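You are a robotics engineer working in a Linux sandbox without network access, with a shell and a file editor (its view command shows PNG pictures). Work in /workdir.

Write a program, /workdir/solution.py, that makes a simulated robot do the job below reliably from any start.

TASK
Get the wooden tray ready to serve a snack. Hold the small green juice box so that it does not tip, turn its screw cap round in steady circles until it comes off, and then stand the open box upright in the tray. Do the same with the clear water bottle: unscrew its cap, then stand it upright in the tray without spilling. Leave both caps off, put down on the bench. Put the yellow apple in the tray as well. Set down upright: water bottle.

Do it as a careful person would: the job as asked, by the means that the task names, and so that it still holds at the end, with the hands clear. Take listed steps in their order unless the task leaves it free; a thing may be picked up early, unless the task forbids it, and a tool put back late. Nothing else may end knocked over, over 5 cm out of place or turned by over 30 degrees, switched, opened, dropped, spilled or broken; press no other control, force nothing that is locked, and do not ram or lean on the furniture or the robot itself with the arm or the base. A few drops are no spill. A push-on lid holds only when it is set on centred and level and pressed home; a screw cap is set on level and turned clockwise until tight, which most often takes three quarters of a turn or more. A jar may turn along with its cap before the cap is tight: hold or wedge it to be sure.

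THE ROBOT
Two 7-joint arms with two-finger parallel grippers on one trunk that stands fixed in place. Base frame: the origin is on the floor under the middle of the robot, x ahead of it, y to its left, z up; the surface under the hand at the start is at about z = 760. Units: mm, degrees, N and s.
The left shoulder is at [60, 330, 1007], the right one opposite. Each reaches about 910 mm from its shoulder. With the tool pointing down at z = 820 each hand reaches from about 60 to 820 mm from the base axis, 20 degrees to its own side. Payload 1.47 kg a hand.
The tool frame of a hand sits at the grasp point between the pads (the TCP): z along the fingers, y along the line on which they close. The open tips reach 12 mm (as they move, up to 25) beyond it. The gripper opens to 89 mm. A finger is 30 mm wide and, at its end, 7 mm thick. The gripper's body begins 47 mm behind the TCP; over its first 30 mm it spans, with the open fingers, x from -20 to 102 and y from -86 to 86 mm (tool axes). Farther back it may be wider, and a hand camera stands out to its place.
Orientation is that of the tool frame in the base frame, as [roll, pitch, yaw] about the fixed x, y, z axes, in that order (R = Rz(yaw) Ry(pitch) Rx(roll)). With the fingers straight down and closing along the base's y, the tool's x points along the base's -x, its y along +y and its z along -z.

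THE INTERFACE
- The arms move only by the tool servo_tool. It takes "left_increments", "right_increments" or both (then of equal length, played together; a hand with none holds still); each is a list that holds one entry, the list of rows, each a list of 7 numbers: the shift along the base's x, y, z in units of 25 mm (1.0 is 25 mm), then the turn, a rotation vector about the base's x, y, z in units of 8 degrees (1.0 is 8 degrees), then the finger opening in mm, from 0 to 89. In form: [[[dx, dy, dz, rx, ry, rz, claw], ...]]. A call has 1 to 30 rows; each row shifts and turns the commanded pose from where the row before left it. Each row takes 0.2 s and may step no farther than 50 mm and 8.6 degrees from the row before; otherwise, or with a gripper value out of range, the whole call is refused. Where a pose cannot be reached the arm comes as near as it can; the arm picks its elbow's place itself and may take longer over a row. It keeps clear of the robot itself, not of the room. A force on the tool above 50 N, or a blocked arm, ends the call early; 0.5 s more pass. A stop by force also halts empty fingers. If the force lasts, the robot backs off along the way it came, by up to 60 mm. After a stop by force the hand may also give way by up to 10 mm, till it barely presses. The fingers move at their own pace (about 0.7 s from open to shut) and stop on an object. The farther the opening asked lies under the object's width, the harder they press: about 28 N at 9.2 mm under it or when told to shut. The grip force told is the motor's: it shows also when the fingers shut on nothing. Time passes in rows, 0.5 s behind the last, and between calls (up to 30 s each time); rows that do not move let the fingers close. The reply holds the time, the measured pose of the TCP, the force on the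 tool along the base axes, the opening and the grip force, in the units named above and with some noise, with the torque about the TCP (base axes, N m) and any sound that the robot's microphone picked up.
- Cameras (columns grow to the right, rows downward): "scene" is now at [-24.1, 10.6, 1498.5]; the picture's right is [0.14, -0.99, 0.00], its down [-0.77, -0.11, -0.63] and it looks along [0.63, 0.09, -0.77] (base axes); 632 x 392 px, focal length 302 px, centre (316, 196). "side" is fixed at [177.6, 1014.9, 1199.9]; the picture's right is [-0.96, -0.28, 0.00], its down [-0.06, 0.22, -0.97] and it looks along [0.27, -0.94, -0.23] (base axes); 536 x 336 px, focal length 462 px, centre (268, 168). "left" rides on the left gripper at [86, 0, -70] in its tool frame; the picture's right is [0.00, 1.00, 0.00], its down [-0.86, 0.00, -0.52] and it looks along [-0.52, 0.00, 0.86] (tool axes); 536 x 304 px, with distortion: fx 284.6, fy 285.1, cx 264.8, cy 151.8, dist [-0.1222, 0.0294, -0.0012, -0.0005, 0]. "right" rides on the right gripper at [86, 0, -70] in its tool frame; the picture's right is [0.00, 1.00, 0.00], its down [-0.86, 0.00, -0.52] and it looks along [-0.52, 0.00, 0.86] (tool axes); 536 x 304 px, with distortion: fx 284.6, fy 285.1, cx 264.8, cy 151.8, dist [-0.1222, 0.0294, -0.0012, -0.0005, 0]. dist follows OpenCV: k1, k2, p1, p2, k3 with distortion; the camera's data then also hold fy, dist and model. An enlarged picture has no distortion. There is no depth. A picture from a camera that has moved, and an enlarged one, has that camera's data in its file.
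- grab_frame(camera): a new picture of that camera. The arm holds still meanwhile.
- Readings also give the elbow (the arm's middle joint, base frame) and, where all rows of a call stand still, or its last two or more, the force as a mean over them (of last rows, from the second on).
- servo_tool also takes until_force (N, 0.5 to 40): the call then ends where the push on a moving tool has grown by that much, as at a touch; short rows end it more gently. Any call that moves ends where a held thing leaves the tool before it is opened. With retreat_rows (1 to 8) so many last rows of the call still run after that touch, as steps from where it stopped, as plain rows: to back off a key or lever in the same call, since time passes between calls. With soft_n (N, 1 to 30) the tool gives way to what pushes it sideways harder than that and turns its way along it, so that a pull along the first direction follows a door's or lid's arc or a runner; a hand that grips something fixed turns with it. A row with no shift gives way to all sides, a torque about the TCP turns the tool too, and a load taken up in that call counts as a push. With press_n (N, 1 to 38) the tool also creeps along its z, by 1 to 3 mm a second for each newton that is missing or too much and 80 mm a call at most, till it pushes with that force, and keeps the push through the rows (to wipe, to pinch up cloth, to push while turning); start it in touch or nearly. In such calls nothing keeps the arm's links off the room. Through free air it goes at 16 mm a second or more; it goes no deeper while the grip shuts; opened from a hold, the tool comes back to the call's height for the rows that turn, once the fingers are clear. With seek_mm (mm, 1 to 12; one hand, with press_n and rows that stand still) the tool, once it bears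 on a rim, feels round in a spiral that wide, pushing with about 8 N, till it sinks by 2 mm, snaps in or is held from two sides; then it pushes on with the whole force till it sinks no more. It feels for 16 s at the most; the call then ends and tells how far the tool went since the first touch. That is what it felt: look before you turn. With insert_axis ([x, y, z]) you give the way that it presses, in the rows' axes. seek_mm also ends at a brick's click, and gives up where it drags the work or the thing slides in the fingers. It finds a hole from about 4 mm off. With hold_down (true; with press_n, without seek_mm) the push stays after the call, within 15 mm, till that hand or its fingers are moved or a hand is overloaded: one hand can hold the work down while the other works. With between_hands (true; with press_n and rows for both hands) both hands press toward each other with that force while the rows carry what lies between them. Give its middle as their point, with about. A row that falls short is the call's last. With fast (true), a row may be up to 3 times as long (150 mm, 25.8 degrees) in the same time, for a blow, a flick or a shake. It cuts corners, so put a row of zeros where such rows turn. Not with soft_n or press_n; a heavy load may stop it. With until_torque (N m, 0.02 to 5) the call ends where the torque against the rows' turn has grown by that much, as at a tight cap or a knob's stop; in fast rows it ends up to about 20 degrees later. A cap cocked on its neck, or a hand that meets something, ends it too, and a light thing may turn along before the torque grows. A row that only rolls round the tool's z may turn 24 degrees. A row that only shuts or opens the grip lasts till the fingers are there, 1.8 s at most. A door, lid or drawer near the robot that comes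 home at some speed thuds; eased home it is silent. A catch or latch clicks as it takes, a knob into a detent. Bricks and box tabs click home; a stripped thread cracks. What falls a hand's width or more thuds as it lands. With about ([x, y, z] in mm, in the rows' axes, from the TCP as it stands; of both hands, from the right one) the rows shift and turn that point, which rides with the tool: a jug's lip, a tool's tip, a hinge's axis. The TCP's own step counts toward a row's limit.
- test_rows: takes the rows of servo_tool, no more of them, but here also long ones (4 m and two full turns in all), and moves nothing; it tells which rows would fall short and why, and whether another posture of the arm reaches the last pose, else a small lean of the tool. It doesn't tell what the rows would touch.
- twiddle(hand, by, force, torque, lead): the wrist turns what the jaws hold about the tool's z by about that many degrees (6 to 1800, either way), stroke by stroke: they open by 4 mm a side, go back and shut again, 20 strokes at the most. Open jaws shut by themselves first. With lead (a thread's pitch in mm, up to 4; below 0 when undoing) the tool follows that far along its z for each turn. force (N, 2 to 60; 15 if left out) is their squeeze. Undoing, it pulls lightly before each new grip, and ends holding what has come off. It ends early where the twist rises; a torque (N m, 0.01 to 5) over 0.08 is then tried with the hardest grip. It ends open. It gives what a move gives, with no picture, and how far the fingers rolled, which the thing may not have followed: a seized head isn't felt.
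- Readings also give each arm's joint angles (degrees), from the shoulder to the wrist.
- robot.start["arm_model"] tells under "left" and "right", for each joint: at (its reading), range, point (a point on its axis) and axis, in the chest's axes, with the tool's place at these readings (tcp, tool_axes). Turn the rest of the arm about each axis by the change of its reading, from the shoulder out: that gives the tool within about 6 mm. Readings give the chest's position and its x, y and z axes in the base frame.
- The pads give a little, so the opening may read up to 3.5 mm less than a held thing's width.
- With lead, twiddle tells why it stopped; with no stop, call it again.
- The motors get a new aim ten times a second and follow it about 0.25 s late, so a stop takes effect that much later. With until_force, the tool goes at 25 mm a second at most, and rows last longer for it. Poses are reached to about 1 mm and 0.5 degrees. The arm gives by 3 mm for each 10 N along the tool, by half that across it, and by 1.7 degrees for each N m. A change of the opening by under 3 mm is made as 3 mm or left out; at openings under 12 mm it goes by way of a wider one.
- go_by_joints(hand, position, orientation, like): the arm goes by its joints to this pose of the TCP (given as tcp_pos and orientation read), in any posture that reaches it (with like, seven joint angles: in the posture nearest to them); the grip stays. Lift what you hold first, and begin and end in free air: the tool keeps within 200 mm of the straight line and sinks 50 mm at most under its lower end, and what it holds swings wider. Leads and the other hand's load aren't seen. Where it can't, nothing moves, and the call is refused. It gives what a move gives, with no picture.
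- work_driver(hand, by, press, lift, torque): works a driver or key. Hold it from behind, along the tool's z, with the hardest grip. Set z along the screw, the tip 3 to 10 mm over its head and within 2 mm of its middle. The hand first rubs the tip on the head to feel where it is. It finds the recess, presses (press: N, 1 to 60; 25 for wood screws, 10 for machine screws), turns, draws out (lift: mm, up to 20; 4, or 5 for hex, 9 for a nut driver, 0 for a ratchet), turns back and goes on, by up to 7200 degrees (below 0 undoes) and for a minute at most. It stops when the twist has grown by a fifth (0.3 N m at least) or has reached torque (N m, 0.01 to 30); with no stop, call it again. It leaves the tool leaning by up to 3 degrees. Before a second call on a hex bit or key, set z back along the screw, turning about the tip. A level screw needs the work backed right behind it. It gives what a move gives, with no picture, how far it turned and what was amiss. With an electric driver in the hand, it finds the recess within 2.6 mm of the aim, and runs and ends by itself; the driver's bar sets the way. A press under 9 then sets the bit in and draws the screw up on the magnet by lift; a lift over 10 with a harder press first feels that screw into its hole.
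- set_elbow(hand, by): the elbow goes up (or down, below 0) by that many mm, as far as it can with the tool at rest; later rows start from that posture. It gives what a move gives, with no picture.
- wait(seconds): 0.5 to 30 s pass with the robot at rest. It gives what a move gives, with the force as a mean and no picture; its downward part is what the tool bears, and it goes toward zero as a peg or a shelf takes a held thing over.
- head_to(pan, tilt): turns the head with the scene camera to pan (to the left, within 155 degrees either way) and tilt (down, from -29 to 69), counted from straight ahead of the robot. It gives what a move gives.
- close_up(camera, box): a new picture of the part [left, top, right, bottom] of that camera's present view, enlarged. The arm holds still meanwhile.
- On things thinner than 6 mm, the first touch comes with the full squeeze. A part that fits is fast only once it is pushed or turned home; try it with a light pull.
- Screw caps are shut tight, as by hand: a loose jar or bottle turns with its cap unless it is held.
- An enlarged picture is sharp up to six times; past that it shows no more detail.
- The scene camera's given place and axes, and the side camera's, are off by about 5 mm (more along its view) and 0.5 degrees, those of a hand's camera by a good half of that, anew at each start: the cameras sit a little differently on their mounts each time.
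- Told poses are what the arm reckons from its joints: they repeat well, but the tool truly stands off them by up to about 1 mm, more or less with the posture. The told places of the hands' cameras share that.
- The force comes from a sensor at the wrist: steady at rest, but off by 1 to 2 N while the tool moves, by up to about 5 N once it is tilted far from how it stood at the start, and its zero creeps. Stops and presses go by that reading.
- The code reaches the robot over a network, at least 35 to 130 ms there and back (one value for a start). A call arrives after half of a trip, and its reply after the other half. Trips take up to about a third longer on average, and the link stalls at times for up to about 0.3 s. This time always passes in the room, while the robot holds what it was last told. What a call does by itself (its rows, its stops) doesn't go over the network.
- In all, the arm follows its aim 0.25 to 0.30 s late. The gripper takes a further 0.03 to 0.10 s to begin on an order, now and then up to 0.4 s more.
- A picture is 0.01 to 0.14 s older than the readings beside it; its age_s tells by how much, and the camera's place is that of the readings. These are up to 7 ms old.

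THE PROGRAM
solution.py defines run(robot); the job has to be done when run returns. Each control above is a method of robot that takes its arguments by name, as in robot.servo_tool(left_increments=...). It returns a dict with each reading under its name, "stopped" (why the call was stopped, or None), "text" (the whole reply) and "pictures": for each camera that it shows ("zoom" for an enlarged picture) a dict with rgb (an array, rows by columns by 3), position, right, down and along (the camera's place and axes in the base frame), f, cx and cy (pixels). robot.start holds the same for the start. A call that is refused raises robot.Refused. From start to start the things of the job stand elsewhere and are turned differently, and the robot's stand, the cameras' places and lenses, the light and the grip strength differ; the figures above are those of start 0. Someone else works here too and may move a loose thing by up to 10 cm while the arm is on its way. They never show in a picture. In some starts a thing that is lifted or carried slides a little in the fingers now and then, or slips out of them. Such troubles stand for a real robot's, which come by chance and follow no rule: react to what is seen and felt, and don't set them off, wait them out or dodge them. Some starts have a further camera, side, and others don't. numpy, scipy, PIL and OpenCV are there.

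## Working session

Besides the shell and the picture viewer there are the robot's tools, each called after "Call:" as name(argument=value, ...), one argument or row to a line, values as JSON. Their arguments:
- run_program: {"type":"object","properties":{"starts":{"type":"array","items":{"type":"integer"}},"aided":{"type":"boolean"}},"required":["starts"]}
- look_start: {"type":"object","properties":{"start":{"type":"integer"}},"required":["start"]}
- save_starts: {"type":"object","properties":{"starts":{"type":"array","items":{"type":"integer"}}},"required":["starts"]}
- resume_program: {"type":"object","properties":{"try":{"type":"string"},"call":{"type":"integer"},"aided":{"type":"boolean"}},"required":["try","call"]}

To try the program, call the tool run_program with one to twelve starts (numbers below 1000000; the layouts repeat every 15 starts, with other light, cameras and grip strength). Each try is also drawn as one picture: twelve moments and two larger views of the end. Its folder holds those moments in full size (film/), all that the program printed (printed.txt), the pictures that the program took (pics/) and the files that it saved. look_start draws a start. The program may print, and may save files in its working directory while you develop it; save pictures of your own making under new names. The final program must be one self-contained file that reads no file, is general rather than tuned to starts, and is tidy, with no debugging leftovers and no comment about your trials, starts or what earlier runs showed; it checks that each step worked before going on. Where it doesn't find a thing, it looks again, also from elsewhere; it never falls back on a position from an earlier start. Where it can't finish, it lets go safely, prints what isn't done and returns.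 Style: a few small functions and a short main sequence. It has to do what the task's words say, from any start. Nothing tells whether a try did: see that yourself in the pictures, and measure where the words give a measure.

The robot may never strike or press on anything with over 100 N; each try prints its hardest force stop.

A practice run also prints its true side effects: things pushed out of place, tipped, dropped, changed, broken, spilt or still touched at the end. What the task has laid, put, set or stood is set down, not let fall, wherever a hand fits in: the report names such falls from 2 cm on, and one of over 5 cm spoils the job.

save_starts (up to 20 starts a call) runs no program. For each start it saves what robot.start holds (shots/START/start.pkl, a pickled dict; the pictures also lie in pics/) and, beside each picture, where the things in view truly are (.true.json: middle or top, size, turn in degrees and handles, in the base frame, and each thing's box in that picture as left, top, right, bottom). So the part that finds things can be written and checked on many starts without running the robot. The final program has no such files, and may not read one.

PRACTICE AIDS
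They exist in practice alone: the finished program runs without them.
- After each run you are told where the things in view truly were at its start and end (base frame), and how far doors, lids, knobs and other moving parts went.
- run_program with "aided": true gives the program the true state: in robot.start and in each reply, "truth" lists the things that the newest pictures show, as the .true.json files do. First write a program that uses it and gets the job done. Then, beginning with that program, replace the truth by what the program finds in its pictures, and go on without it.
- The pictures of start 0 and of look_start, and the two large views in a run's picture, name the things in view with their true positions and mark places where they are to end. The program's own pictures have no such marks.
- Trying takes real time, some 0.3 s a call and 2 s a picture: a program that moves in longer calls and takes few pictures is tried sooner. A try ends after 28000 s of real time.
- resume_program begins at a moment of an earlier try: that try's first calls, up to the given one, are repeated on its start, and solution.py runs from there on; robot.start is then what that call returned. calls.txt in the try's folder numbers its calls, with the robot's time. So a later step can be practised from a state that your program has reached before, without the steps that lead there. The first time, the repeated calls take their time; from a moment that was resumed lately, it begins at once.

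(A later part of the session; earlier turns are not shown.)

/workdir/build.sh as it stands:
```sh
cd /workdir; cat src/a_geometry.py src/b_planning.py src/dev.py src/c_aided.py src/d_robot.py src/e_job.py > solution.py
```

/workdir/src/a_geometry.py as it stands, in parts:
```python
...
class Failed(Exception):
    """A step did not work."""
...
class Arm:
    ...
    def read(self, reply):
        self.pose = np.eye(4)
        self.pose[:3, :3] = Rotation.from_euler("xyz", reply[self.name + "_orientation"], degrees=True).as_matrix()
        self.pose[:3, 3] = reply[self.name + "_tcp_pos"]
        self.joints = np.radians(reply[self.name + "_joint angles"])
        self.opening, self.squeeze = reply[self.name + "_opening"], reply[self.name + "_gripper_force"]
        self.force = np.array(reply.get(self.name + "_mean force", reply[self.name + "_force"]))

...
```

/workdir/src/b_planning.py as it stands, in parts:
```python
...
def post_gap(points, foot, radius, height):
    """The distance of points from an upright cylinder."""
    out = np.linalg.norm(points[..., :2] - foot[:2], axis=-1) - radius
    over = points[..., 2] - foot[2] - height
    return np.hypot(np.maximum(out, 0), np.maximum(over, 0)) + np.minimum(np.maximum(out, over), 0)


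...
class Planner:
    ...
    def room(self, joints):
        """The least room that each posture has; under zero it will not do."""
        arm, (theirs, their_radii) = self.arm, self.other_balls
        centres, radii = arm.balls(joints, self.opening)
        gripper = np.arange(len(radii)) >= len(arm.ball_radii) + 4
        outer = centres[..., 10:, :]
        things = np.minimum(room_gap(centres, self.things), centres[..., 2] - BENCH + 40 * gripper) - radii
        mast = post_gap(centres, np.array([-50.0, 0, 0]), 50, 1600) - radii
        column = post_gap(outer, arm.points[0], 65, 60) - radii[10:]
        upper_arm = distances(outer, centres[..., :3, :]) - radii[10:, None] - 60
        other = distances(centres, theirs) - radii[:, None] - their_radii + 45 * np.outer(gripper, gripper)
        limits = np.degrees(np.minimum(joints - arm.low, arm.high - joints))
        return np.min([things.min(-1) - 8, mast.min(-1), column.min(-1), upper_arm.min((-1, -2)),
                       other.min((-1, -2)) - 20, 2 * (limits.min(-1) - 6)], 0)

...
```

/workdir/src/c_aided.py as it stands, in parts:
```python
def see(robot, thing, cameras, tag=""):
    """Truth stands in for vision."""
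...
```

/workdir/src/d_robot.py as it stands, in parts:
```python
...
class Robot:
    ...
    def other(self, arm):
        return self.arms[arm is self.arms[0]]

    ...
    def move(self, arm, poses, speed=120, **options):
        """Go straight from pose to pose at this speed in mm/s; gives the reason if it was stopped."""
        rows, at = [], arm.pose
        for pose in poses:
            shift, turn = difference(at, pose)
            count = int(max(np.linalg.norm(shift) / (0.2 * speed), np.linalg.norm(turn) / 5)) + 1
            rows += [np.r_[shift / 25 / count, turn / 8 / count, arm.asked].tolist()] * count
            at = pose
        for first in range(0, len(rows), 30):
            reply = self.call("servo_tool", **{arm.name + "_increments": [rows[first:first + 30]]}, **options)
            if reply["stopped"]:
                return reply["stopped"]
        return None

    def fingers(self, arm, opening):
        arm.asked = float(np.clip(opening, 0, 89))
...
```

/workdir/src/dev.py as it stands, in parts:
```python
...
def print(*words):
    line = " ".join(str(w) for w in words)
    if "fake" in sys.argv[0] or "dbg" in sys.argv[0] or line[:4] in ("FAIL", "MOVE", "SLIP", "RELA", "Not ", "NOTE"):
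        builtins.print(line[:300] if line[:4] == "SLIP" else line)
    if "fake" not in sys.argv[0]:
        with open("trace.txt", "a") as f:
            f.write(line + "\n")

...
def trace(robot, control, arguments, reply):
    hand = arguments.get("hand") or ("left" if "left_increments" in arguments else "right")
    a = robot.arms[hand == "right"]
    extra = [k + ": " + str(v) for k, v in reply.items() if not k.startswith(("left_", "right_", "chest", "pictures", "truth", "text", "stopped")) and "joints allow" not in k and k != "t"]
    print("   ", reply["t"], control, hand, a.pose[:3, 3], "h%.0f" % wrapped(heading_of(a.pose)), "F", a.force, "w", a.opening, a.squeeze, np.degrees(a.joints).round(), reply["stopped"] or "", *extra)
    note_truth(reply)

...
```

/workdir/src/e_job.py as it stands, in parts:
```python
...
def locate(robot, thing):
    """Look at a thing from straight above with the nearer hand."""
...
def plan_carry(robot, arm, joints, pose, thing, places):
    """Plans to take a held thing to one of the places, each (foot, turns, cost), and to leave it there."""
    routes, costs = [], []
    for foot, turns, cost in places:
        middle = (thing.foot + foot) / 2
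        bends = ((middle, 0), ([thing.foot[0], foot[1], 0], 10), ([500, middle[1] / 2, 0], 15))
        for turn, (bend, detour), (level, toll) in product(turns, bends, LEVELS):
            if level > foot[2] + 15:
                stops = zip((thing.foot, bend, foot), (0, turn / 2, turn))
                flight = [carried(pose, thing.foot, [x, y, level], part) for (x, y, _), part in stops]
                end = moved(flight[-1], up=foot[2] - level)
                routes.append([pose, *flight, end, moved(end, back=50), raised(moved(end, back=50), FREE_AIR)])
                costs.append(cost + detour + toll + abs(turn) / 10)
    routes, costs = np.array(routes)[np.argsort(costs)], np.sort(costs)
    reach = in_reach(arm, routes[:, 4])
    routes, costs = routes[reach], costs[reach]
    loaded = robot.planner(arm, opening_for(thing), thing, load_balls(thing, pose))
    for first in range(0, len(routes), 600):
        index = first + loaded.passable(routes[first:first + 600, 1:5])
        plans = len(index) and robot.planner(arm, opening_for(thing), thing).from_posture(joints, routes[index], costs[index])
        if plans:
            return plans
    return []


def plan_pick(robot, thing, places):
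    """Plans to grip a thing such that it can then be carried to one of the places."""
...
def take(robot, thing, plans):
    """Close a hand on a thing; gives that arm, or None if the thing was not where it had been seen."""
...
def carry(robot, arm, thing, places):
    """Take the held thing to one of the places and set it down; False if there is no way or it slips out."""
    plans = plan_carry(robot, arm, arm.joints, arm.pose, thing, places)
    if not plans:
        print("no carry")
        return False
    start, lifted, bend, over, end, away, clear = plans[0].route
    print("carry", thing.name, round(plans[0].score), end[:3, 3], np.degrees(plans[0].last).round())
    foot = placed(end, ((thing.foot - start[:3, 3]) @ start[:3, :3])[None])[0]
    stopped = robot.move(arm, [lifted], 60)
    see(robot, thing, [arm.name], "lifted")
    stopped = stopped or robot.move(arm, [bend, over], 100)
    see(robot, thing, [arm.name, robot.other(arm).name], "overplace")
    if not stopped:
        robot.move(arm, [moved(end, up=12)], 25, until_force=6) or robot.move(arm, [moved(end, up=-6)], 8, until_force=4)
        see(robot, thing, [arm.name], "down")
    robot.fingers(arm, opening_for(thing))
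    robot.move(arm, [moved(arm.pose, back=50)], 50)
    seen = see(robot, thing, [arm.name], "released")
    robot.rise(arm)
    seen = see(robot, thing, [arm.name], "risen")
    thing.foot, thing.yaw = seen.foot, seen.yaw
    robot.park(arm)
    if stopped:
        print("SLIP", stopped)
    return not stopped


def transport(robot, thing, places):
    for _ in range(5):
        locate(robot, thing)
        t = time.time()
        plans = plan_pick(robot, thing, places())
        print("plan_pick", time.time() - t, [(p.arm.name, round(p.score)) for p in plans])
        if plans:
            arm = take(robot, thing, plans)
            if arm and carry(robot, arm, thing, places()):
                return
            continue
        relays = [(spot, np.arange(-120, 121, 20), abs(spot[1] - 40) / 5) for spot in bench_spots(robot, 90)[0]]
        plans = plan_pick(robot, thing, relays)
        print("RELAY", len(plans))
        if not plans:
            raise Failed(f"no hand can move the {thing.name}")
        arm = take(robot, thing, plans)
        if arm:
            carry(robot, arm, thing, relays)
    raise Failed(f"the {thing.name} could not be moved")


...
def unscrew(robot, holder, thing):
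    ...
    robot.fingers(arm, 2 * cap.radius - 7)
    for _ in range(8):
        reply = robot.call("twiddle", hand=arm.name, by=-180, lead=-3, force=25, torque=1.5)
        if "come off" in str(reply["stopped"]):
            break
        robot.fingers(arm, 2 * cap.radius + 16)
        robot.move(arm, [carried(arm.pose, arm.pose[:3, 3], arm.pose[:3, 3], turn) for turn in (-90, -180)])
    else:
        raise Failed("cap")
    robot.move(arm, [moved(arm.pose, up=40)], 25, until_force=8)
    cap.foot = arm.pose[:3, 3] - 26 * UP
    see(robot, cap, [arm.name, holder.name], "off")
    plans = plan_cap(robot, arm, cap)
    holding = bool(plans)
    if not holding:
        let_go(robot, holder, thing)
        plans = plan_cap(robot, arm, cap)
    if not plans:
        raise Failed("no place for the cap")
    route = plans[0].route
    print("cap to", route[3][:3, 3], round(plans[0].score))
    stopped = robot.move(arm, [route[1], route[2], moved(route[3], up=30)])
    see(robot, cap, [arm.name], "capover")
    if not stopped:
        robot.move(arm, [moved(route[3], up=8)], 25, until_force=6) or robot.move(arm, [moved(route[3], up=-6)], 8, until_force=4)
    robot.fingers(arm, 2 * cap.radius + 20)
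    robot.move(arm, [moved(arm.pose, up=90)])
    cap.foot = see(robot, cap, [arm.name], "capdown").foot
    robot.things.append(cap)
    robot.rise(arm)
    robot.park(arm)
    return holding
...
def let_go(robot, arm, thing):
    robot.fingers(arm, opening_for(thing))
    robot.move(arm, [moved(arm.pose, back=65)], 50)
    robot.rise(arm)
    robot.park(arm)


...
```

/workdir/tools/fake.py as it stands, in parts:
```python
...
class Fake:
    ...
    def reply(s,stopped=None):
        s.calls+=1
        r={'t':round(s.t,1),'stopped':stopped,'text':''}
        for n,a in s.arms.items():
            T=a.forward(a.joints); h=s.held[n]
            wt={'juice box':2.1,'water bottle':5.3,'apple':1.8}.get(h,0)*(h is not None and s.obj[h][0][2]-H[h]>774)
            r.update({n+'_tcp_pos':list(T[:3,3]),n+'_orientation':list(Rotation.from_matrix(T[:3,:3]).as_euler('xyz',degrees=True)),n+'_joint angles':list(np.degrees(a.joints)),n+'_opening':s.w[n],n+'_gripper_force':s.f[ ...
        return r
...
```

```bash
cd /workdir; grep -n "take water" runs/007_start15/trace.txt; sed -n '/take water/,$p' runs/007_start15/trace.txt | cut -c1-260 | grep -v go_by | tail -48; echo; tail -12 runs/007_start17/trace.txt | cut -c1-220
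```

```text
128:take water bottle right 44 pitch 8.0
177:take water bottle left -66 pitch 8.0
    251.8 servo_tool right [321.4 345.4 880.4] h135 F [-0.1 -0.2 -0.1] w 87.6 0.1 [  57.   62.  -12.   65.   95.   86. -126.]  head pan, tilt: [8.0, 52.3]
    253.2 servo_tool right [297.  369.5 875.6] h135 F [ 0.2 -0.1 -0.6] w 87.6 0.0 [  59.   63.  -10.   63.   96.   83. -125.]  head pan, tilt: [8.0, 52.3]
    254.6 servo_tool right [276.  391.4 871.1] h135 F [-0.3 -0.5 -0.1] w 87.6 0.1 [  61.   65.   -9.   60.   97.   80. -124.]  head pan, tilt: [8.0, 52.3]
    256.4 servo_tool right [276.1 391.3 871.3] h135 F [-0.3 -0.7  0.2] w 59.2 4.5 [  61.   65.   -9.   60.   97.   80. -124.]  head pan, tilt: [8.0, 52.3]
cap plan 28 [-39. -54.  14. 145.  11.  88.  14.]
    260.2 servo_tool left [ 276.   391.1 1069.7] h-135 F [ 0.5 -0.3 -0.3] w 51.9 0.1 [  16.  -55.  -18.  139.  -15.   94. -130.]  head pan, tilt: [8.0, 52.3]
    264.7 servo_tool left [ 276.1  390.6 1049.3] h-45 F [ 0.5 -0.2 -0.2] w 51.9 0.0 [-12. -52.  -2. 144.  -2.  88. -59.]  head pan, tilt: [8.0, 52.3]
    269.1 servo_tool left [ 276.3  390.5 1049.4] h45 F [ 0.5  0.  -0.3] w 51.9 0.0 [-41. -54.  15. 143.  12.  90.  14.]  head pan, tilt: [8.0, 52.3]
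    273.7 servo_tool left [ 276.2  391.4 1049.3] h-45 F [ 0.3 -0.4 -0.3] w 51.9 0.1 [-11. -51.  -3. 143.  -2.  88. -58.]  head pan, tilt: [8.0, 52.3]
    278.2 servo_tool left [ 276.2  390.9 1049.4] h-135 F [ 0.6 -0.1  0. ] w 51.9 0.0 [  16.  -56.  -19.  143.  -16.   92. -130.]  head pan, tilt: [8.0, 52.3]
    281.4 servo_tool left [276.2 390.6 989.8] h-135 F [ 0.5 -0.3  0. ] w 51.9 0.1 [  15.  -58.  -22.  153.  -18.   83. -130.]  head pan, tilt: [8.0, 52.3]
    283.3 servo_tool left [276.1 390.7 989.9] h-135 F [0.4 0.  0.1] w 31.3 16.0 [  15.  -58.  -22.  153.  -18.   83. -130.]  head pan, tilt: [8.0, 52.3]
    293.9 twiddle left [276.8 390.7 992. ] h45 F [ 0.6 -0.3 -0.2] w 47.6 0.1 [-34. -54.  14. 153.  11.  81.  17.]  head pan, tilt: [8.0, 52.3] fingers rolled: -180.0 strokes: 2
        TRUE bottle cap [276. 391. 970.] -> [277. 390. 972.] 90.0 0
    295.2 servo_tool left [276.8 390.7 992. ] h45 F [ 0.6 -0.2 -0.1] w 47.6 0.0 [-34. -54.  14. 153.  11.  81.  17.]  head pan, tilt: [8.0, 52.3]
    301.9 servo_tool left [276.9 391.1 991.8] h-100 F [ 0.6 -0.2 -0.1] w 47.6 0.0 [  8. -56. -17. 153. -14.  82. -99.]  head pan, tilt: [8.0, 52.3]
    303.9 servo_tool left [276.9 390.7 992.1] h-135 F [ 0.6 -0.9 -0.3] w 47.6 0.1 [  18.  -58.  -23.  152.  -20.   84. -128.]  head pan, tilt: [8.0, 52.3]
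    312.8 twiddle left [276.6 390.5 998. ] h46 F [ 0.6 -0.2  0.1] w 31.3 27.9 [-33. -54.  12. 152.  10.  82.  19.] it has come off its thread and is still held head pan, tilt: [8.0, 52.3] fingers rolled: -180.0 strokes: 2
        TRUE bottle cap [277. 391. 972.] -> [277. 391. 978.] -90.0 0
    315.3 servo_tool left [ 276.3  390.4 1038.1] h46 F [ 0.6 -0.3  0. ] w 47.6 0.1 [-33. -53.  11. 145.   9.  87.  19.]  head pan, tilt: [8.0, 52.3]
        TRUE bottle cap [277. 391. 978.] -> [277. 391. 973.] -89.0 0
cap to [455. 440. 786.] 13
    322.8 servo_tool left [ 456.   440.9 1016. ] h-89 F [ 0.6 -0.1  0.3] w 47.6 0.0 [  -3.  -13.  -12.  122.   -3.   70. -102.]  head pan, tilt: [8.0, 52.3]
    325.2 servo_tool left [455.8 441.4 815.6] h-89 F [ 0.5 -0.2  0.1] w 47.6 0.0 [  -3.    4.  -13.  140.    2.   36. -106.]  head pan, tilt: [8.0, 52.3]
    327.0 servo_tool left [454.6 439.8 794.7] h-89 F [ 0.6 -0.3  0. ] w 47.6 0.0 [  -3.    7.  -13.  141.    3.   32. -107.]  head pan, tilt: [8.0, 52.3]
    329.5 servo_tool left [455.1 439.6 783.1] h-89 F [0.5 0.  0.6] w 47.6 0.2 [  -3.    9.  -12.  142.    4.   30. -108.] stopped in row 10 (left hand): the force on the tool changed by as much as was asked; the commanded pose now lies on the row's line, as fa
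    331.0 servo_tool left [455.  439.6 783.1] h-89 F [ 0.5 -0.2  0. ] w 51.6 0.1 [  -3.    9.  -12.  142.    4.   30. -108.]  head pan, tilt: [8.0, 52.3]
    332.4 servo_tool left [454.7 439.5 872.8] h-89 F [ 0.4 -0.4  0.1] w 51.6 0.1 [  -3.   -4.  -13.  138.   -1.   46. -104.]  head pan, tilt: [8.0, 52.3]
    334.8 servo_tool left [ 454.5  439.1 1056.2] h-89 F [ 0.4 -0.4  0.2] w 51.6 0.1 [  -2.  -14.  -12.  117.   -3.   77. -102.]  head pan, tilt: [8.0, 52.3]
direct -116.62856703757338
    339.6 servo_tool right [275.7 391.4 871.2] h135 F [-0.3 -0.3 -0.3] w 88.4 0.1 [  61.   65.   -9.   61.   97.   80. -124.]  head pan, tilt: [8.0, 52.3]
    341.8 servo_tool right [321.4 345.6 880.6] h135 F [-0.6  0.  -0.5] w 88.4 0.0 [  56.   62.  -10.   65.   94.   86. -126.]  head pan, tilt: [8.0, 52.3]
    344.0 servo_tool right [ 321.3  345.8 1055.4] h135 F [-0.5 -0.3 -0.5] w 88.4 0.1 [  56.   46.  -11.   66.   91.   86. -111.]  head pan, tilt: [8.0, 52.3]
plan_pick 5.9343101978302 [('left', -66), ('right', -95), ('right', -96), ('right', -115), ('right', -122), ('left', -131)]
    371.9 servo_tool left [ 259.5  328.4 1054.9] h75 F [0.1 0.8 1.8] w 87.6 0.1 [  2. -53.  57. 158. -33.  94. 114.]  head pan, tilt: [8.0, 52.3]
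take water bottle left -66 pitch 8.0
    372.7 servo_tool left [ 259.6  327.4 1054.9] h75 F [0.  0.9 1.9] w 87.6 0.0 [  2. -53.  58. 158. -33.  94. 114.]  head pan, tilt: [8.0, 52.3]
    375.1 servo_tool left [259.  328.3 971.1] h75 F [0.1 0.6 2.1] w 87.6 0.1 [ -6. -44.  72. 162. -26.  86. 128.]  head pan, tilt: [8.0, 52.3]
    377.5 servo_tool left [259.4 326.9 880.7] h75 F [0.3 1.  2. ] w 87.6 0.0 [-32. -36. 102. 161. -22.  75. 143.]  head pan, tilt: [8.0, 52.3]
    378.9 servo_tool left [267.9 361.9 875.9] h75 F [0.2 0.8 2. ] w 87.6 0.1 [-34. -37.  99. 165. -25.  69. 144.]  head pan, tilt: [8.0, 52.3]
    380.6 servo_tool left [275.8 389.8 871.4] h75 F [0.1 0.9 1.9] w 87.6 0.1 [-41. -26.  97. 168. -40.  70. 154.]  head pan, tilt: [8.0, 52.3]
    382.2 servo_tool left [275.7 389.6 871.5] h75 F [0.3 0.7 2.2] w 59.7 5.4 [-41. -26.  97. 168. -40.  70. 154.]  head pan, tilt: [8.0, 52.3]
no carry
        TRUE water bottle [276. 391. 867.] -> [275. 405. 984.] -76.0 16
        TRUE bottle cap [276. 391. 973.] -> [ 293.  428. 1086.] -76.0 16
        TRUE water bottle [275. 405. 984.] -> [ 244.  357. 1069.] -117.0 28
        TRUE bottle cap [ 293.  428. 1086.] -> [ 279.  393. 1163.] -118.0 28
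FAILED water bottle lies

    229.9 go_by_joints right [ 482.2 -157.7 1065.1] h16 F [0.3 0.1 0.1] w 72.0 0.1 [ 28.  -5.   7. 110. -26.  79.  23.] 
    231.6 go_by_joints right [ 509.5   50.3 1067.9] h-4 F [ 0.7  0.4 -0.9] w 72.0 0.0 [ 53.  13.   6.  99. -61.  73.  71.] 
    234.2 go_by_joints right [ 345.6  323.9 1054.8] h15 F [ 0.8  0.  -1.4] w 72.0 0.0 [ 77.  32.   7.  88. -97.  69. 119.] 
    236.4 servo_tool right [ 344.3  324.5 1054.9] h15 F [ 0.7 -0.1 -1.2] w 88.0 0.1 [ 77.  32.   7.  88. -97.  69. 119.] 
take water bottle right 20 pitch 8.0
    237.2 servo_tool right [ 345.8  323.8 1054.8] h15 F [ 0.8  0.  -1.1] w 88.0 0.0 [ 77.  32.   7.  89. -97.  69. 119.] 
    238.2 servo_tool right [ 345.6  323.9 1054.6] h15 F [ 0.7  0.  -1.2] w 88.0 0.1 [ 78.  32.   7.  89. -97.  69. 119.]  right hand out of reach, approached as far as the arm can: row 1 (row 1: the arm would meet the ot
    239.1 servo_tool right [ 345.6  323.9 1054.6] h15 F [ 0.8  0.  -1.2] w 88.0 0.0 [ 78.  32.   7.  89. -97.  69. 119.]  right hand out of reach, approached as far as the arm can: row 1 (row 1: the arm would meet the ot
    240.0 servo_tool right [ 345.6  323.9 1054.6] h15 F [ 0.9  0.1 -1.1] w 88.0 0.0 [ 78.  32.   7.  89. -97.  69. 119.]  right hand out of reach, approached as far as the arm can: row 1 (row 1: the arm would meet the ot
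    241.0 servo_tool right [ 345.5  324.  1053.7] h15 F [ 0.9  0.  -1.2] w 88.0 0.1 [ 78.  32.   7.  89. -97.  69. 119.]  right hand out of reach, approached as far as the arm can: row 1 (row 1: the arm would meet the ot
    242.5 servo_tool right [ 345.5  324.  1053.7] h15 F [ 0.8 -0.  -1.2] w 58.0 0.0 [ 78.  32.   7.  89. -97.  69. 119.] 
FAILED no arm finds a free way
```

View /workdir/runs/007_start15/film.png

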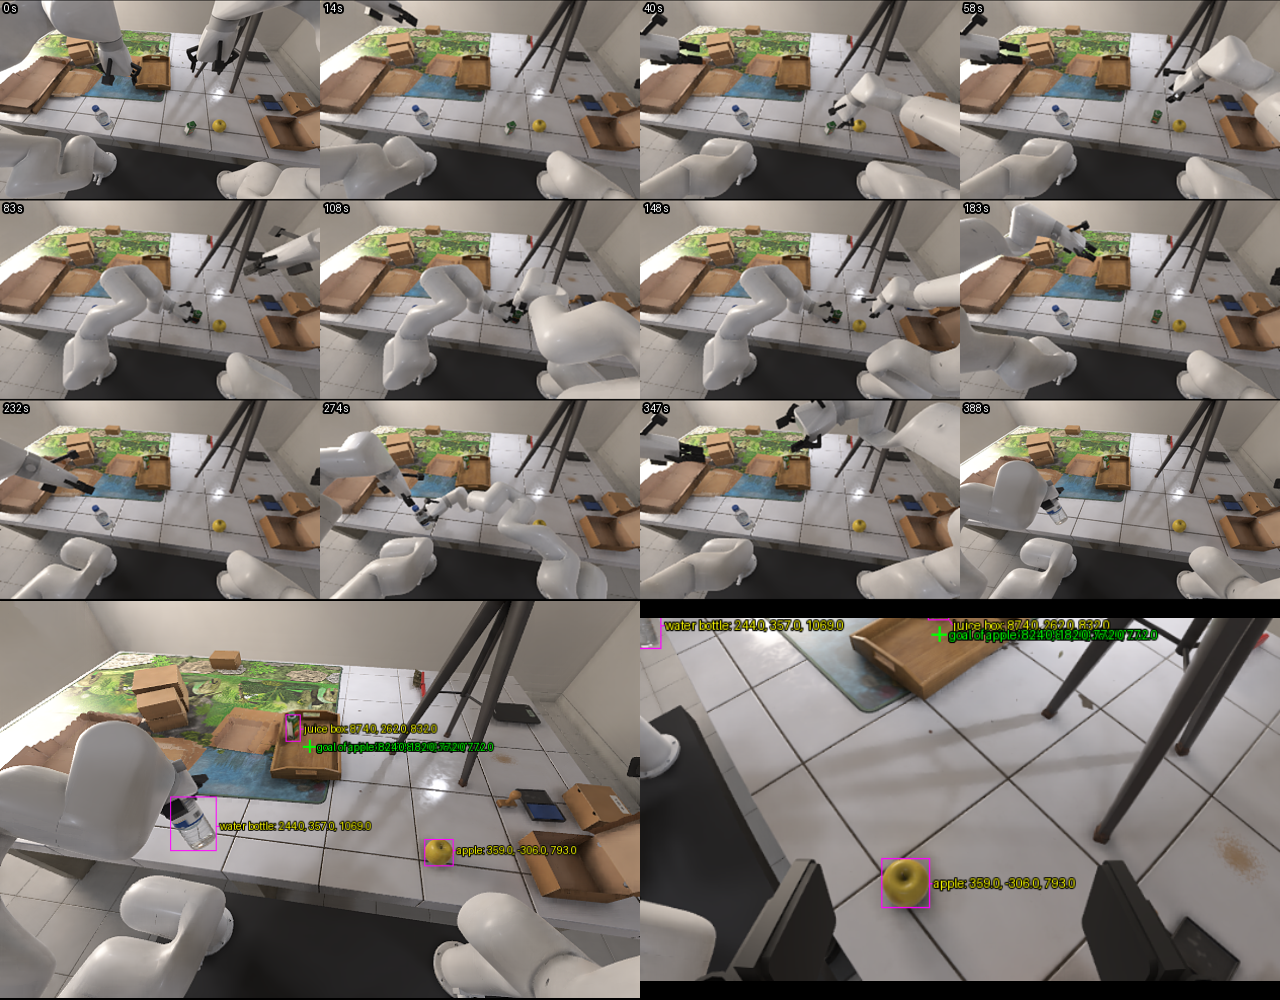

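```bash
cd /workdir && cat > tools/events.py <<'E'
"""List truth changes with the preceding trace line, to spot outside moves and slides."""
import sys,re
import numpy as np
for f in sys.argv[1:]:
    print('==',f)
    held=None; last=None; rel=None
    for l in open(f+'/trace.txt'):
        m=re.match(r'\s+([\d.]+) (\w+) (\w+) \[(.*?)\] h(\S+) F \[(.*?)\] w (\S+) (\S+)',l)
        if m: last=(float(m[1]),m[2],m[3],np.array(m[4].split(),float),float(m[7]),float(m[8]))
        if 'out of reach' in l or 'left the' in l or 'sound' in l or 'heard' in l: print('  !',l.strip()[:60],'...',l.strip()[130:420])
        m=re.match(r'\s+TRUE (.*?) \[(.*?)\] -> \[(.*?)\] (\S+) (\S+)',l)
        if m and last:
            a,b=np.array(m[2].split(),float),np.array(m[3].split(),float)
            off=b-last[3]
            if 'cap' in m[1] and np.hypot(*off[:2])<6 and off[2]>-15: continue
            if np.hypot(*off[:2])>8: print('  free',last[0],m[1],a,b,m[4],m[5])
            else: print('  held',last[0],m[1],'dz %.0f'%off[2],'tilt',m[5],'w',last[4],last[5])
E
python3 tools/events.py runs/007_start* | awk '{ if ($1=="held") printf "%s ", $3 $4 $5 $6 "/" $7 $8; else print "\n" $0 }' | cut -c1-1500; grep -h "out of reach" runs/007_start17/trace.txt | head -1
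```

```text
== runs/007_start15
juiceboxdz-33/tilt0 juiceboxdz-33/tilt0 juiceboxdz-34/tilt0 juiceboxdz-33/tilt0 juicecapdz-20/tilt0 juicecapdz-20/tilt0 juicecapdz-66/tilt0 juiceboxdz-34/tilt0 juiceboxdz-34/tilt0 juiceboxdz-34/tilt0 juiceboxdz-34/tilt1 juiceboxdz-33/tilt0 bottlecapdz-20/tilt0 bottlecapdz-20/tilt0 bottlecapdz-65/tilt0 waterbottledz-5/tilt16 
  free 385.9 bottle cap [276. 391. 973.] [ 293.  428. 1086.] -76.0 16

  free 387.8 water bottle [275. 405. 984.] [ 244.  357. 1069.] -117.0 28

  free 387.8 bottle cap [ 293.  428. 1086.] [ 279.  393. 1163.] -118.0 28

== runs/007_start16
juiceboxdz-33/tilt0 juiceboxdz-33/tilt0 juiceboxdz-33/tilt0 juiceboxdz-33/tilt0 juicecapdz-20/tilt0 juicecapdz-19/tilt1 juicecapdz-66/tilt0 juiceboxdz-33/tilt0 juiceboxdz-33/tilt0 juiceboxdz-32/tilt0 juiceboxdz-33/tilt0 bottlecapdz-19/tilt0 bottlecapdz-19/tilt0 bottlecapdz-65/tilt0 waterbottledz-6/tilt0 waterbottledz-5/tilt0 waterbottledz-6/tilt0 waterbottledz-6/tilt0 waterbottledz-6/tilt1 appledz-2tilt/0w appledz-3tilt/0w appledz-2tilt/0w appledz-2tilt/0w 
  free 449.7 bottle cap [741. -98. 984.] [741. -95. 985.] 44.0 0

== runs/007_start17
juiceboxdz-53/tilt2 juicecapdz-21/tilt0 juicecapdz-20/tilt1 juicecapdz-66/tilt0 juiceboxdz-40/tilt1 juiceboxdz-40/tilt1 juiceboxdz-40/tilt1 juiceboxdz-40/tilt1 
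  ! 238.2 servo_tool right [ 345.6  323.9 1054.6] h15 F [ 0.7  0 ... ut of reach, approached as far as the arm can: row 1 (row 1: the arm would meet the other arm; short by 10.0 mm and 0.0 degrees)

  ! 239.1 servo_tool right [ 345.6  323.9 1054.6] h15 F [ 0.8  0 ... ut of reach, approached as far as the arm can: row 1 (row 1: the arm would meet the other arm; short by 12.0 mm and 0.0 degrees)

  ! 240.0 servo_tool right [ 345.6  323.9 1054.6] h15 F [ 0.9  0 ... ut of reach, approached as far as the arm can: row 1 (row 1: the arm would meet the other arm; short by 11.0 mm and 0.0 degrees)

  ! 241.0 servo_tool right [ 345.5  324.  1053.7] h15 F [ 0.9  0 ... ut of reach, approached as far as the arm can: row 1 (row 1: the arm would meet the other arm; short by 10.0 mm and 0.0 degrees)

== runs/007_start18
juiceboxdz-33/tilt0 juiceboxdz-37/tilt1 juiceboxdz-39/tilt1 juiceboxdz-40/tilt1 juiceboxdz-40/tilt1 juiceboxdz-40/tilt0 juicecapdz-21/tilt0 juicecapdz-21/tilt1 juicecapdz-67/tilt0 juiceboxdz-33/tilt0 juiceboxdz-39/tilt3 juiceboxdz-40/tilt3 juiceboxdz-39/tilt2 juiceboxdz-40/tilt0 bottlecapdz-19/tilt0 bottlecapdz-19/tilt0 bottlecapdz-65/tilt0 waterbottledz-5/tilt0 waterbottledz-7/tilt0 waterbottledz-9/tilt0 waterbottledz-7/tilt0 waterbottledz-7/tilt0 waterbottledz-6/tilt0 appledz-3tilt/0w appledz-3tilt/0w appledz-6tilt/1w appledz-6tilt/1w 
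== runs/007_start21
juicecapdz-21/tilt0 juicecapdz-21/tilt0 juicecapdz-66/tilt0 juiceboxdz-34/tilt1 juiceboxdz-33/tilt0 juiceboxdz-33/tilt0 juiceboxdz-34/tilt0 bottlecapdz-19/tilt0 bottlecapdz-19/tilt0 bottlecapdz-65/tilt0 waterbottledz-6/tilt0 waterbottledz-5/tilt0 waterbottledz-5/tilt0 waterbottledz-5/tilt0 waterbottledz-5/tilt0 appledz-2tilt/0w appledz-3tilt/0w appledz-3tilt/0w appledz-3tilt/0w 
== runs/007_start22
juiceboxdz-33/tilt1 juiceboxdz-33/tilt1 juiceboxdz-34/tilt1 juiceboxdz-34/tilt1 
  ! 80.3 servo_tool right [ 393.7  216.5 1019.3] h-15 F [-0.1 -0 ... ut of reach, approached as far as the arm can: row 4 (row 4: the arm would meet the other arm; short by 10.0 mm and 0.0 degrees)

  ! 81.3 servo_tool right [ 393.6  216.6 1019.3] h-15 F [-0.2 -0 ... ut of reach, approached as far as the arm can: row 1 (row 1: the arm would meet the other arm; short by 11.0 mm and 0.0 degrees)

  ! 82.2 servo_tool right [ 393.6  216.6 1018.2] h-15 F [-0.2 -0 ... ut of reach, approached as far as the arm can: row 1 (row 1: the arm would meet the other arm; short by 10.0 mm and 0.0 degrees)
juicecapdz-20/tilt0 juicecapdz-20/tilt0 juicecapdz-66/tilt0 
  ! 179.6 servo_tool right [393.4 218.3 924.3] h-15 F [-0.2 -0.5 ...  of reach, approached as far as the arm can: row 5 (row 5: the arm would meet the other arm; short by 17.0 mm and 0.0 degrees)
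juiceboxdz-34/tilt0 juiceboxdz-32/tilt0 juiceboxdz-33/tilt0 juiceboxdz-33/tilt0 bottlecapdz-19/tilt0 bottlecapdz-18/tilt0 bottlecapdz-65/tilt0 waterbottledz-6/tilt0 waterbottledz-12/tilt0 waterbottledz-11/tilt1 waterbottledz-11/tilt1 waterbottledz-11/tilt0 appledz-2tilt/0w appledz-5tilt/3w appledz-4tilt/2w appledz-4tilt/2w appledz-5tilt/0w 
    238.2 servo_tool right [ 345.6  323.9 1054.6] h15 F [ 0.7  0.  -1.2] w 88.0 0.1 [ 78.  32.   7.  89. -97.  69. 119.]  right hand out of reach, approached as far as the arm can: row 1 (row 1: the arm would meet the other arm; short by 10.0 mm and 0.0 degrees)
```

```bash
cd /workdir && sed -n '/take juice/,/cap plan/p' runs/007_start17/trace.txt | cut -c1-200 | grep -v go_by | head -40; echo; grep -n -B8 -A10 "80.3 servo" runs/007_start22/trace.txt | cut -c1-170
```

```text
take juice box left 96 pitch 90.0
    37.3 servo_tool left [ 370.9  193.7 1055.3] h-98 F [ 0.  -0.2  0.3] w 72.0 0.0 [-15. -33.  29. 128.  16.  81. -90.] 
    39.0 servo_tool left [ 371.1  193.3 1006.2] h-98 F [-0.2 -0.2  0.2] w 72.0 0.0 [-14. -32.  31. 135.  16.  73. -90.] 
    41.4 servo_tool left [370.4 192.7 916.1] h-98 F [-0.2 -0.1  0.5] w 72.0 0.0 [-14. -27.  36. 147.  19.  57. -90.] 
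    42.7 servo_tool left [372.  193.3 882.4] h-98 F [-0.2  0.2  0. ] w 72.0 0.1 [-14. -23.  38. 150.  18.  50. -89.] 
    44.0 servo_tool left [370.3 193.1 851.9] h-98 F [-0.2  0.   0.3] w 72.0 0.0 [-17. -19.  42. 152.  18.  43. -88.] 
    45.7 servo_tool left [370.3 193.  852.1] h-98 F [-0.1 -0.1  0.2] w 36.0 10.1 [-17. -19.  42. 152.  18.  43. -88.] 
carry juice box 67 [384.4 199.7 852.1] [-21. -31.  33. 126.  17.  81. -70.]
    47.8 servo_tool left [370.3 192.8 872.3] h-98 F [-0.3 -0.2  0.2] w 35.6 10.0 [-15. -22.  40. 151.  18.  48. -89.] 
    49.8 servo_tool left [384.5 199.7 872.2] h-75 F [-1.  -0.9  1.4] w 35.6 8.9 [-21. -20.  43. 148.  18.  48. -67.] 
        TRUE juice box [370. 192. 819.] -> [384. 199. 819.] 105.0 2
        TRUE juice cap [370. 192. 876.] -> [385. 200. 876.] 105.0 2
    51.0 servo_tool left [384.3 199.4 871.5] h-75 F [-0.3  0.  -0.1] w 35.6 8.4 [-21. -20.  43. 148.  18.  48. -67.] stopped in row 2 (left hand): the force on the tool changed by as much as was asked
    52.8 servo_tool left [384.3 200.2 872.3] h-75 F [-0.1 -0.  -0.4] w 71.6 0.1 [-21. -20.  43. 149.  18.  48. -67.] 
        TRUE juice cap [385. 199. 876.] -> [383. 199. 876.] 105.0 0
    54.6 servo_tool left [384.1 199.6 922.8] h-75 F [-0.1 -0.1 -0.1] w 71.6 0.1 [-19. -26.  38. 144.  18.  58. -68.] 
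    56.5 servo_tool left [ 384.5  199.4 1054.2] h-75 F [-0.1 -0.2 -0.3] w 71.6 0.1 [-19. -31.  32. 126.  16.  81. -68.] 
plan_hold 0.2675466537475586 [('right', 36)]
    70.5 servo_tool right [ 399.5  136.4 1054.8] h105 F [-0.7 -1.  -0.3] w 72.0 0.1 [  50.    8.  -18.  121.   96.   73. -128.] 
take juice box right 36 pitch 8.0
    71.4 servo_tool right [ 399.3  137.3 1055. ] h105 F [-0.6 -0.9 -0.4] w 72.0 0.0 [  50.    8.  -18.  121.   96.   73. -128.] 
    74.5 servo_tool right [400.3 137.6 917.1] h105 F [-0.7 -1.  -0.4] w 72.0 0.2 [  46.   25.  -15.  121.  103.   79. -145.] 
    76.8 servo_tool right [399.7 136.5 827.2] h105 F [-0.1 -0.8 -0.1] w 72.0 0.0 [  45.   39.  -14.  118.  107.   83. -154.] 
    78.2 servo_tool right [390.4 170.6 821.8] h105 F [-0.6 -1.2 -0.3] w 72.0 0.0 [  47.   40.  -12.  115.  110.   79. -153.] 
    79.5 servo_tool right [382.9 198.5 817.9] h105 F [-0.6 -1.1 -0.5] w 72.0 0.0 [  50.   42.  -12.  112.  113.   78. -152.] 
    81.3 servo_tool right [382.4 198.4 817.6] h105 F [-0.7 -1.4 -0.3] w 36.0 9.4 [  50.   42.  -12.  112.  113.   78. -152.] 
cap plan 22 [-41. -41.  54. 140.  34.  70.   8.]
take juice box left -63 pitch 70.0
    183.6 servo_tool left [ 377.   219.3 1055. ] h-75 F [-0.1 -0.5  0. ] w 72.4 0.1 [-16. -38.  17. 137.  31.  76. -84.] 
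    185.4 servo_tool left [ 377.4  219.4 1002.9] h-75 F [-0.4 -0.2  0.1] w 72.4 0.0 [-14. -37.  18. 144.  32.  69. -86.] 
    187.8 servo_tool left [377.1 220.1 913.5] h-75 F [-0.5 -0.4  0.1] w 72.4 0.0 [-13. -30.  22. 155.  38.  53. -92.] 
    189.1 servo_tool left [380.5 207.3 879.9] h-75 F [-0.3 -0.3  0.3] w 72.4 0.0 [-11. -25.  24. 157.  42.  44. -93.] 
    190.6 servo_tool left [382.8 197.5 852.4] h-75 F [-0.4 -0.3  0.2] w 72.4 0.1 [ -9. -19.  26. 158.  45.  37. -94.] 
    192.1 servo_tool left [382.9 197.6 852.5] h-75 F [-0.4 -0.3  0.2] w 36.0 9.6 [ -9. -19.  26. 158.  45.  37. -94.] 
        TRUE juice cap [382. 199. 879.] -> [384. 199. 879.] 106.0 0
carry juice box -59 [788.7 254.5 864.5] [ -8.  41.  20.  53.  -3.  71. -29.]
    196.3 servo_tool left [ 382.9  197.7 1002.2] h-75 F [-0.1 -0.5 -2. ] w 36.0 9.3 [-14. -36.  21. 144.  34.  67. -83.] 
        TRUE juice box [383. 198. 819.] -> [383. 199. 962.] 105.0 1
        TRUE juice cap [384. 199. 879.] -> [ 383.  198. 1022.] 106.0 1
    201.6 servo_tool left [ 788.   255.3 1001.8] h-35 F [-0.4 -0.5 -1.9] w 36.0 9.0 [ -8.  44.  20.  57.  -4.  64. -28.] 

46-plan_hold 0.1446690559387207 [('right', 32)]
47-    70.6 go_by_joints right [ 397.  -343.  1114.8] h35 F [-0.2  0.1 -0.3] w 88.8 0.0 [  4. -20. -12. 112.   9.  96. -42.] 
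48-    72.5 go_by_joints right [ 443.8 -191.7 1098. ] h29 F [-0.3 -0.4  0.6] w 88.8 0.1 [ 27.  -5.   8. 104. -26.  96.  10.] 
49-    74.4 go_by_joints right [ 483.2  -22.  1084.7] h-15 F [-0.3 -0.6  0.8] w 88.8 0.0 [ 47.  16.  15.  94. -58.  98.  64.] 
50-    76.4 go_by_joints right [ 393.4  216.7 1054.8] h-15 F [ 0.  -0.6  0.7] w 88.8 0.0 [ 67.  37.  20.  83. -90. 100. 119.] 
51-    77.9 servo_tool right [ 393.7  216.5 1054.6] h-15 F [-0.1 -0.6  0.6] w 72.0 0.0 [ 67.  37.  20.  83. -90. 100. 119.] 
52-take juice box right 32 pitch 8.0
53-    78.7 servo_tool right [ 393.7  216.5 1055.8] h-15 F [-0.1 -0.6  0.4] w 72.0 0.2 [ 67.  37.  20.  83. -90. 100. 119.] 
54:    80.3 servo_tool right [ 393.7  216.5 1019.3] h-15 F [-0.1 -0.3  0.7] w 72.0 0.0 [ 67.  39.  20.  84. -90.  99. 122.]  right hand out of reach, approached as far as
55-    81.3 servo_tool right [ 393.6  216.6 1019.3] h-15 F [-0.2 -0.4  0.7] w 72.0 0.0 [ 67.  39.  20.  84. -90.  99. 122.]  right hand out of reach, approached as far as
56-    82.2 servo_tool right [ 393.6  216.6 1018.2] h-15 F [-0.2 -0.5  0.8] w 72.0 0.0 [ 67.  39.  20.  84. -90.  99. 123.]  right hand out of reach, approached as far as
57-    86.6 servo_tool right [457.2 199.7 818.3] h-15 F [-0.2 -0.4  0.5] w 72.0 0.0 [ 65.  60.  14.  79. -95.  91. 138.] 
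58-    88.4 servo_tool right [457.3 200.5 818. ] h-15 F [-0.2 -0.9  0.7] w 36.3 6.1 [ 65.  60.  14.  79. -95.  91. 138.] 
59-    91.8 go_by_joints left [ 456.   201.4 1055. ] h-105 F [-0.1  0.   0. ] w 72.3 0.0 [  4. -13.  12. 116.   3.  77. -90.] 
60-cap plan 19 [ -4.  -9.  22. 130.   4.  59.  90.]
61-    93.2 servo_tool left [ 456.   201.4 1054.9] h-105 F [0.1 0.1 0. ] w 47.1 0.1 [  4. -13.  12. 116.   3.  77. -90.] 
62-    98.5 servo_tool left [456.  201.4 957.1] h-15 F [ 0.2  0.1 -0.1] w 47.1 0.1 [ -2. -10.  19. 129.   4.  61.  -0.] 
63-    102.7 servo_tool left [456.4 201.1 956.9] h75 F [ 0.   0.  -0.2] w 47.1 0.0 [ -9. -10.  25. 129.   5.  61.  89.] 
64-    107.3 servo_tool left [456.3 201.1 957.2] h-15 F [0.1 0.1 0. ] w 47.1 0.0 [ -0. -10.  18. 129.   3.  61.   0.] 
```

```bash
cd /workdir && python3 - <<'E'
p='src/e_job.py'; s=open(p).read()
s=s.replace('''        raise Failed("cap")
''','''        raise Failed("cap")
    arm.asked = 2 * cap.radius - 7
''')
s=s.replace('''        print("no carry")
        return False''','''        print("NOTE no carry")
        let_go(robot, arm, thing)
        return False''')
s=s.replace('''    for _ in range(5):
        locate(robot, thing)
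        t = time.time()
        plans = plan_pick(robot, thing, places())''','''    for attempt in range(6):
        locate(robot, thing)
        t = time.time()
        plans = plan_pick(robot, thing, places())''')
s=s.replace("        if plans:\n            arm = take(robot, thing, plans)\n            if arm and carry(robot, arm, thing, places()):","        if plans and (plans[0].score > -45 or attempt % 2):\n            arm = take(robot, thing, plans)\n            if arm and carry(robot, arm, thing, places()):")
s=s.replace('''    see(robot, cap, [arm.name], "capover")
''','''    if stopped:
        print("SLIP cap", stopped)
    see(robot, cap, [arm.name], "capover")
''')
open(p,'w').write(s)
p='src/b_planning.py'; s=open(p).read()
s=s.replace('''        column = post_gap(outer, arm.points[0], 65, 60) - radii[10:]
''','''        column = post_gap(outer, arm.points[0], 65, 60) - radii[10:]
        other_column = post_gap(centres, arm.points[0] * [1, -1, 1], 85, 90) - radii
''').replace("mast.min(-1), column.min(-1), upper_arm.min((-1, -2)),\n                       other.min","mast.min(-1), column.min(-1), other_column.min(-1),\n                       upper_arm.min((-1, -2)), other.min")
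open(p,'w').write(s)
p='src/d_robot.py'; s=open(p).read()
s=s.replace('''            if reply["stopped"]:
                return reply["stopped"]
        return None''','''            if reply["stopped"]:
                return reply["stopped"]
        if np.linalg.norm(arm.pose[:3, 3] - at[:3, 3]) > 6:
            print("NOTE short by", arm.pose[:3, 3] - at[:3, 3])
        return None''')
open(p,'w').write(s)
p='src/dev.py'; s=open(p).read()
s=s.replace('"truth", "text", "stopped"))','"truth", "text", "stopped", "head"))')
open(p,'w').write(s)
E
sh build.sh
```

```text
(no output)
```

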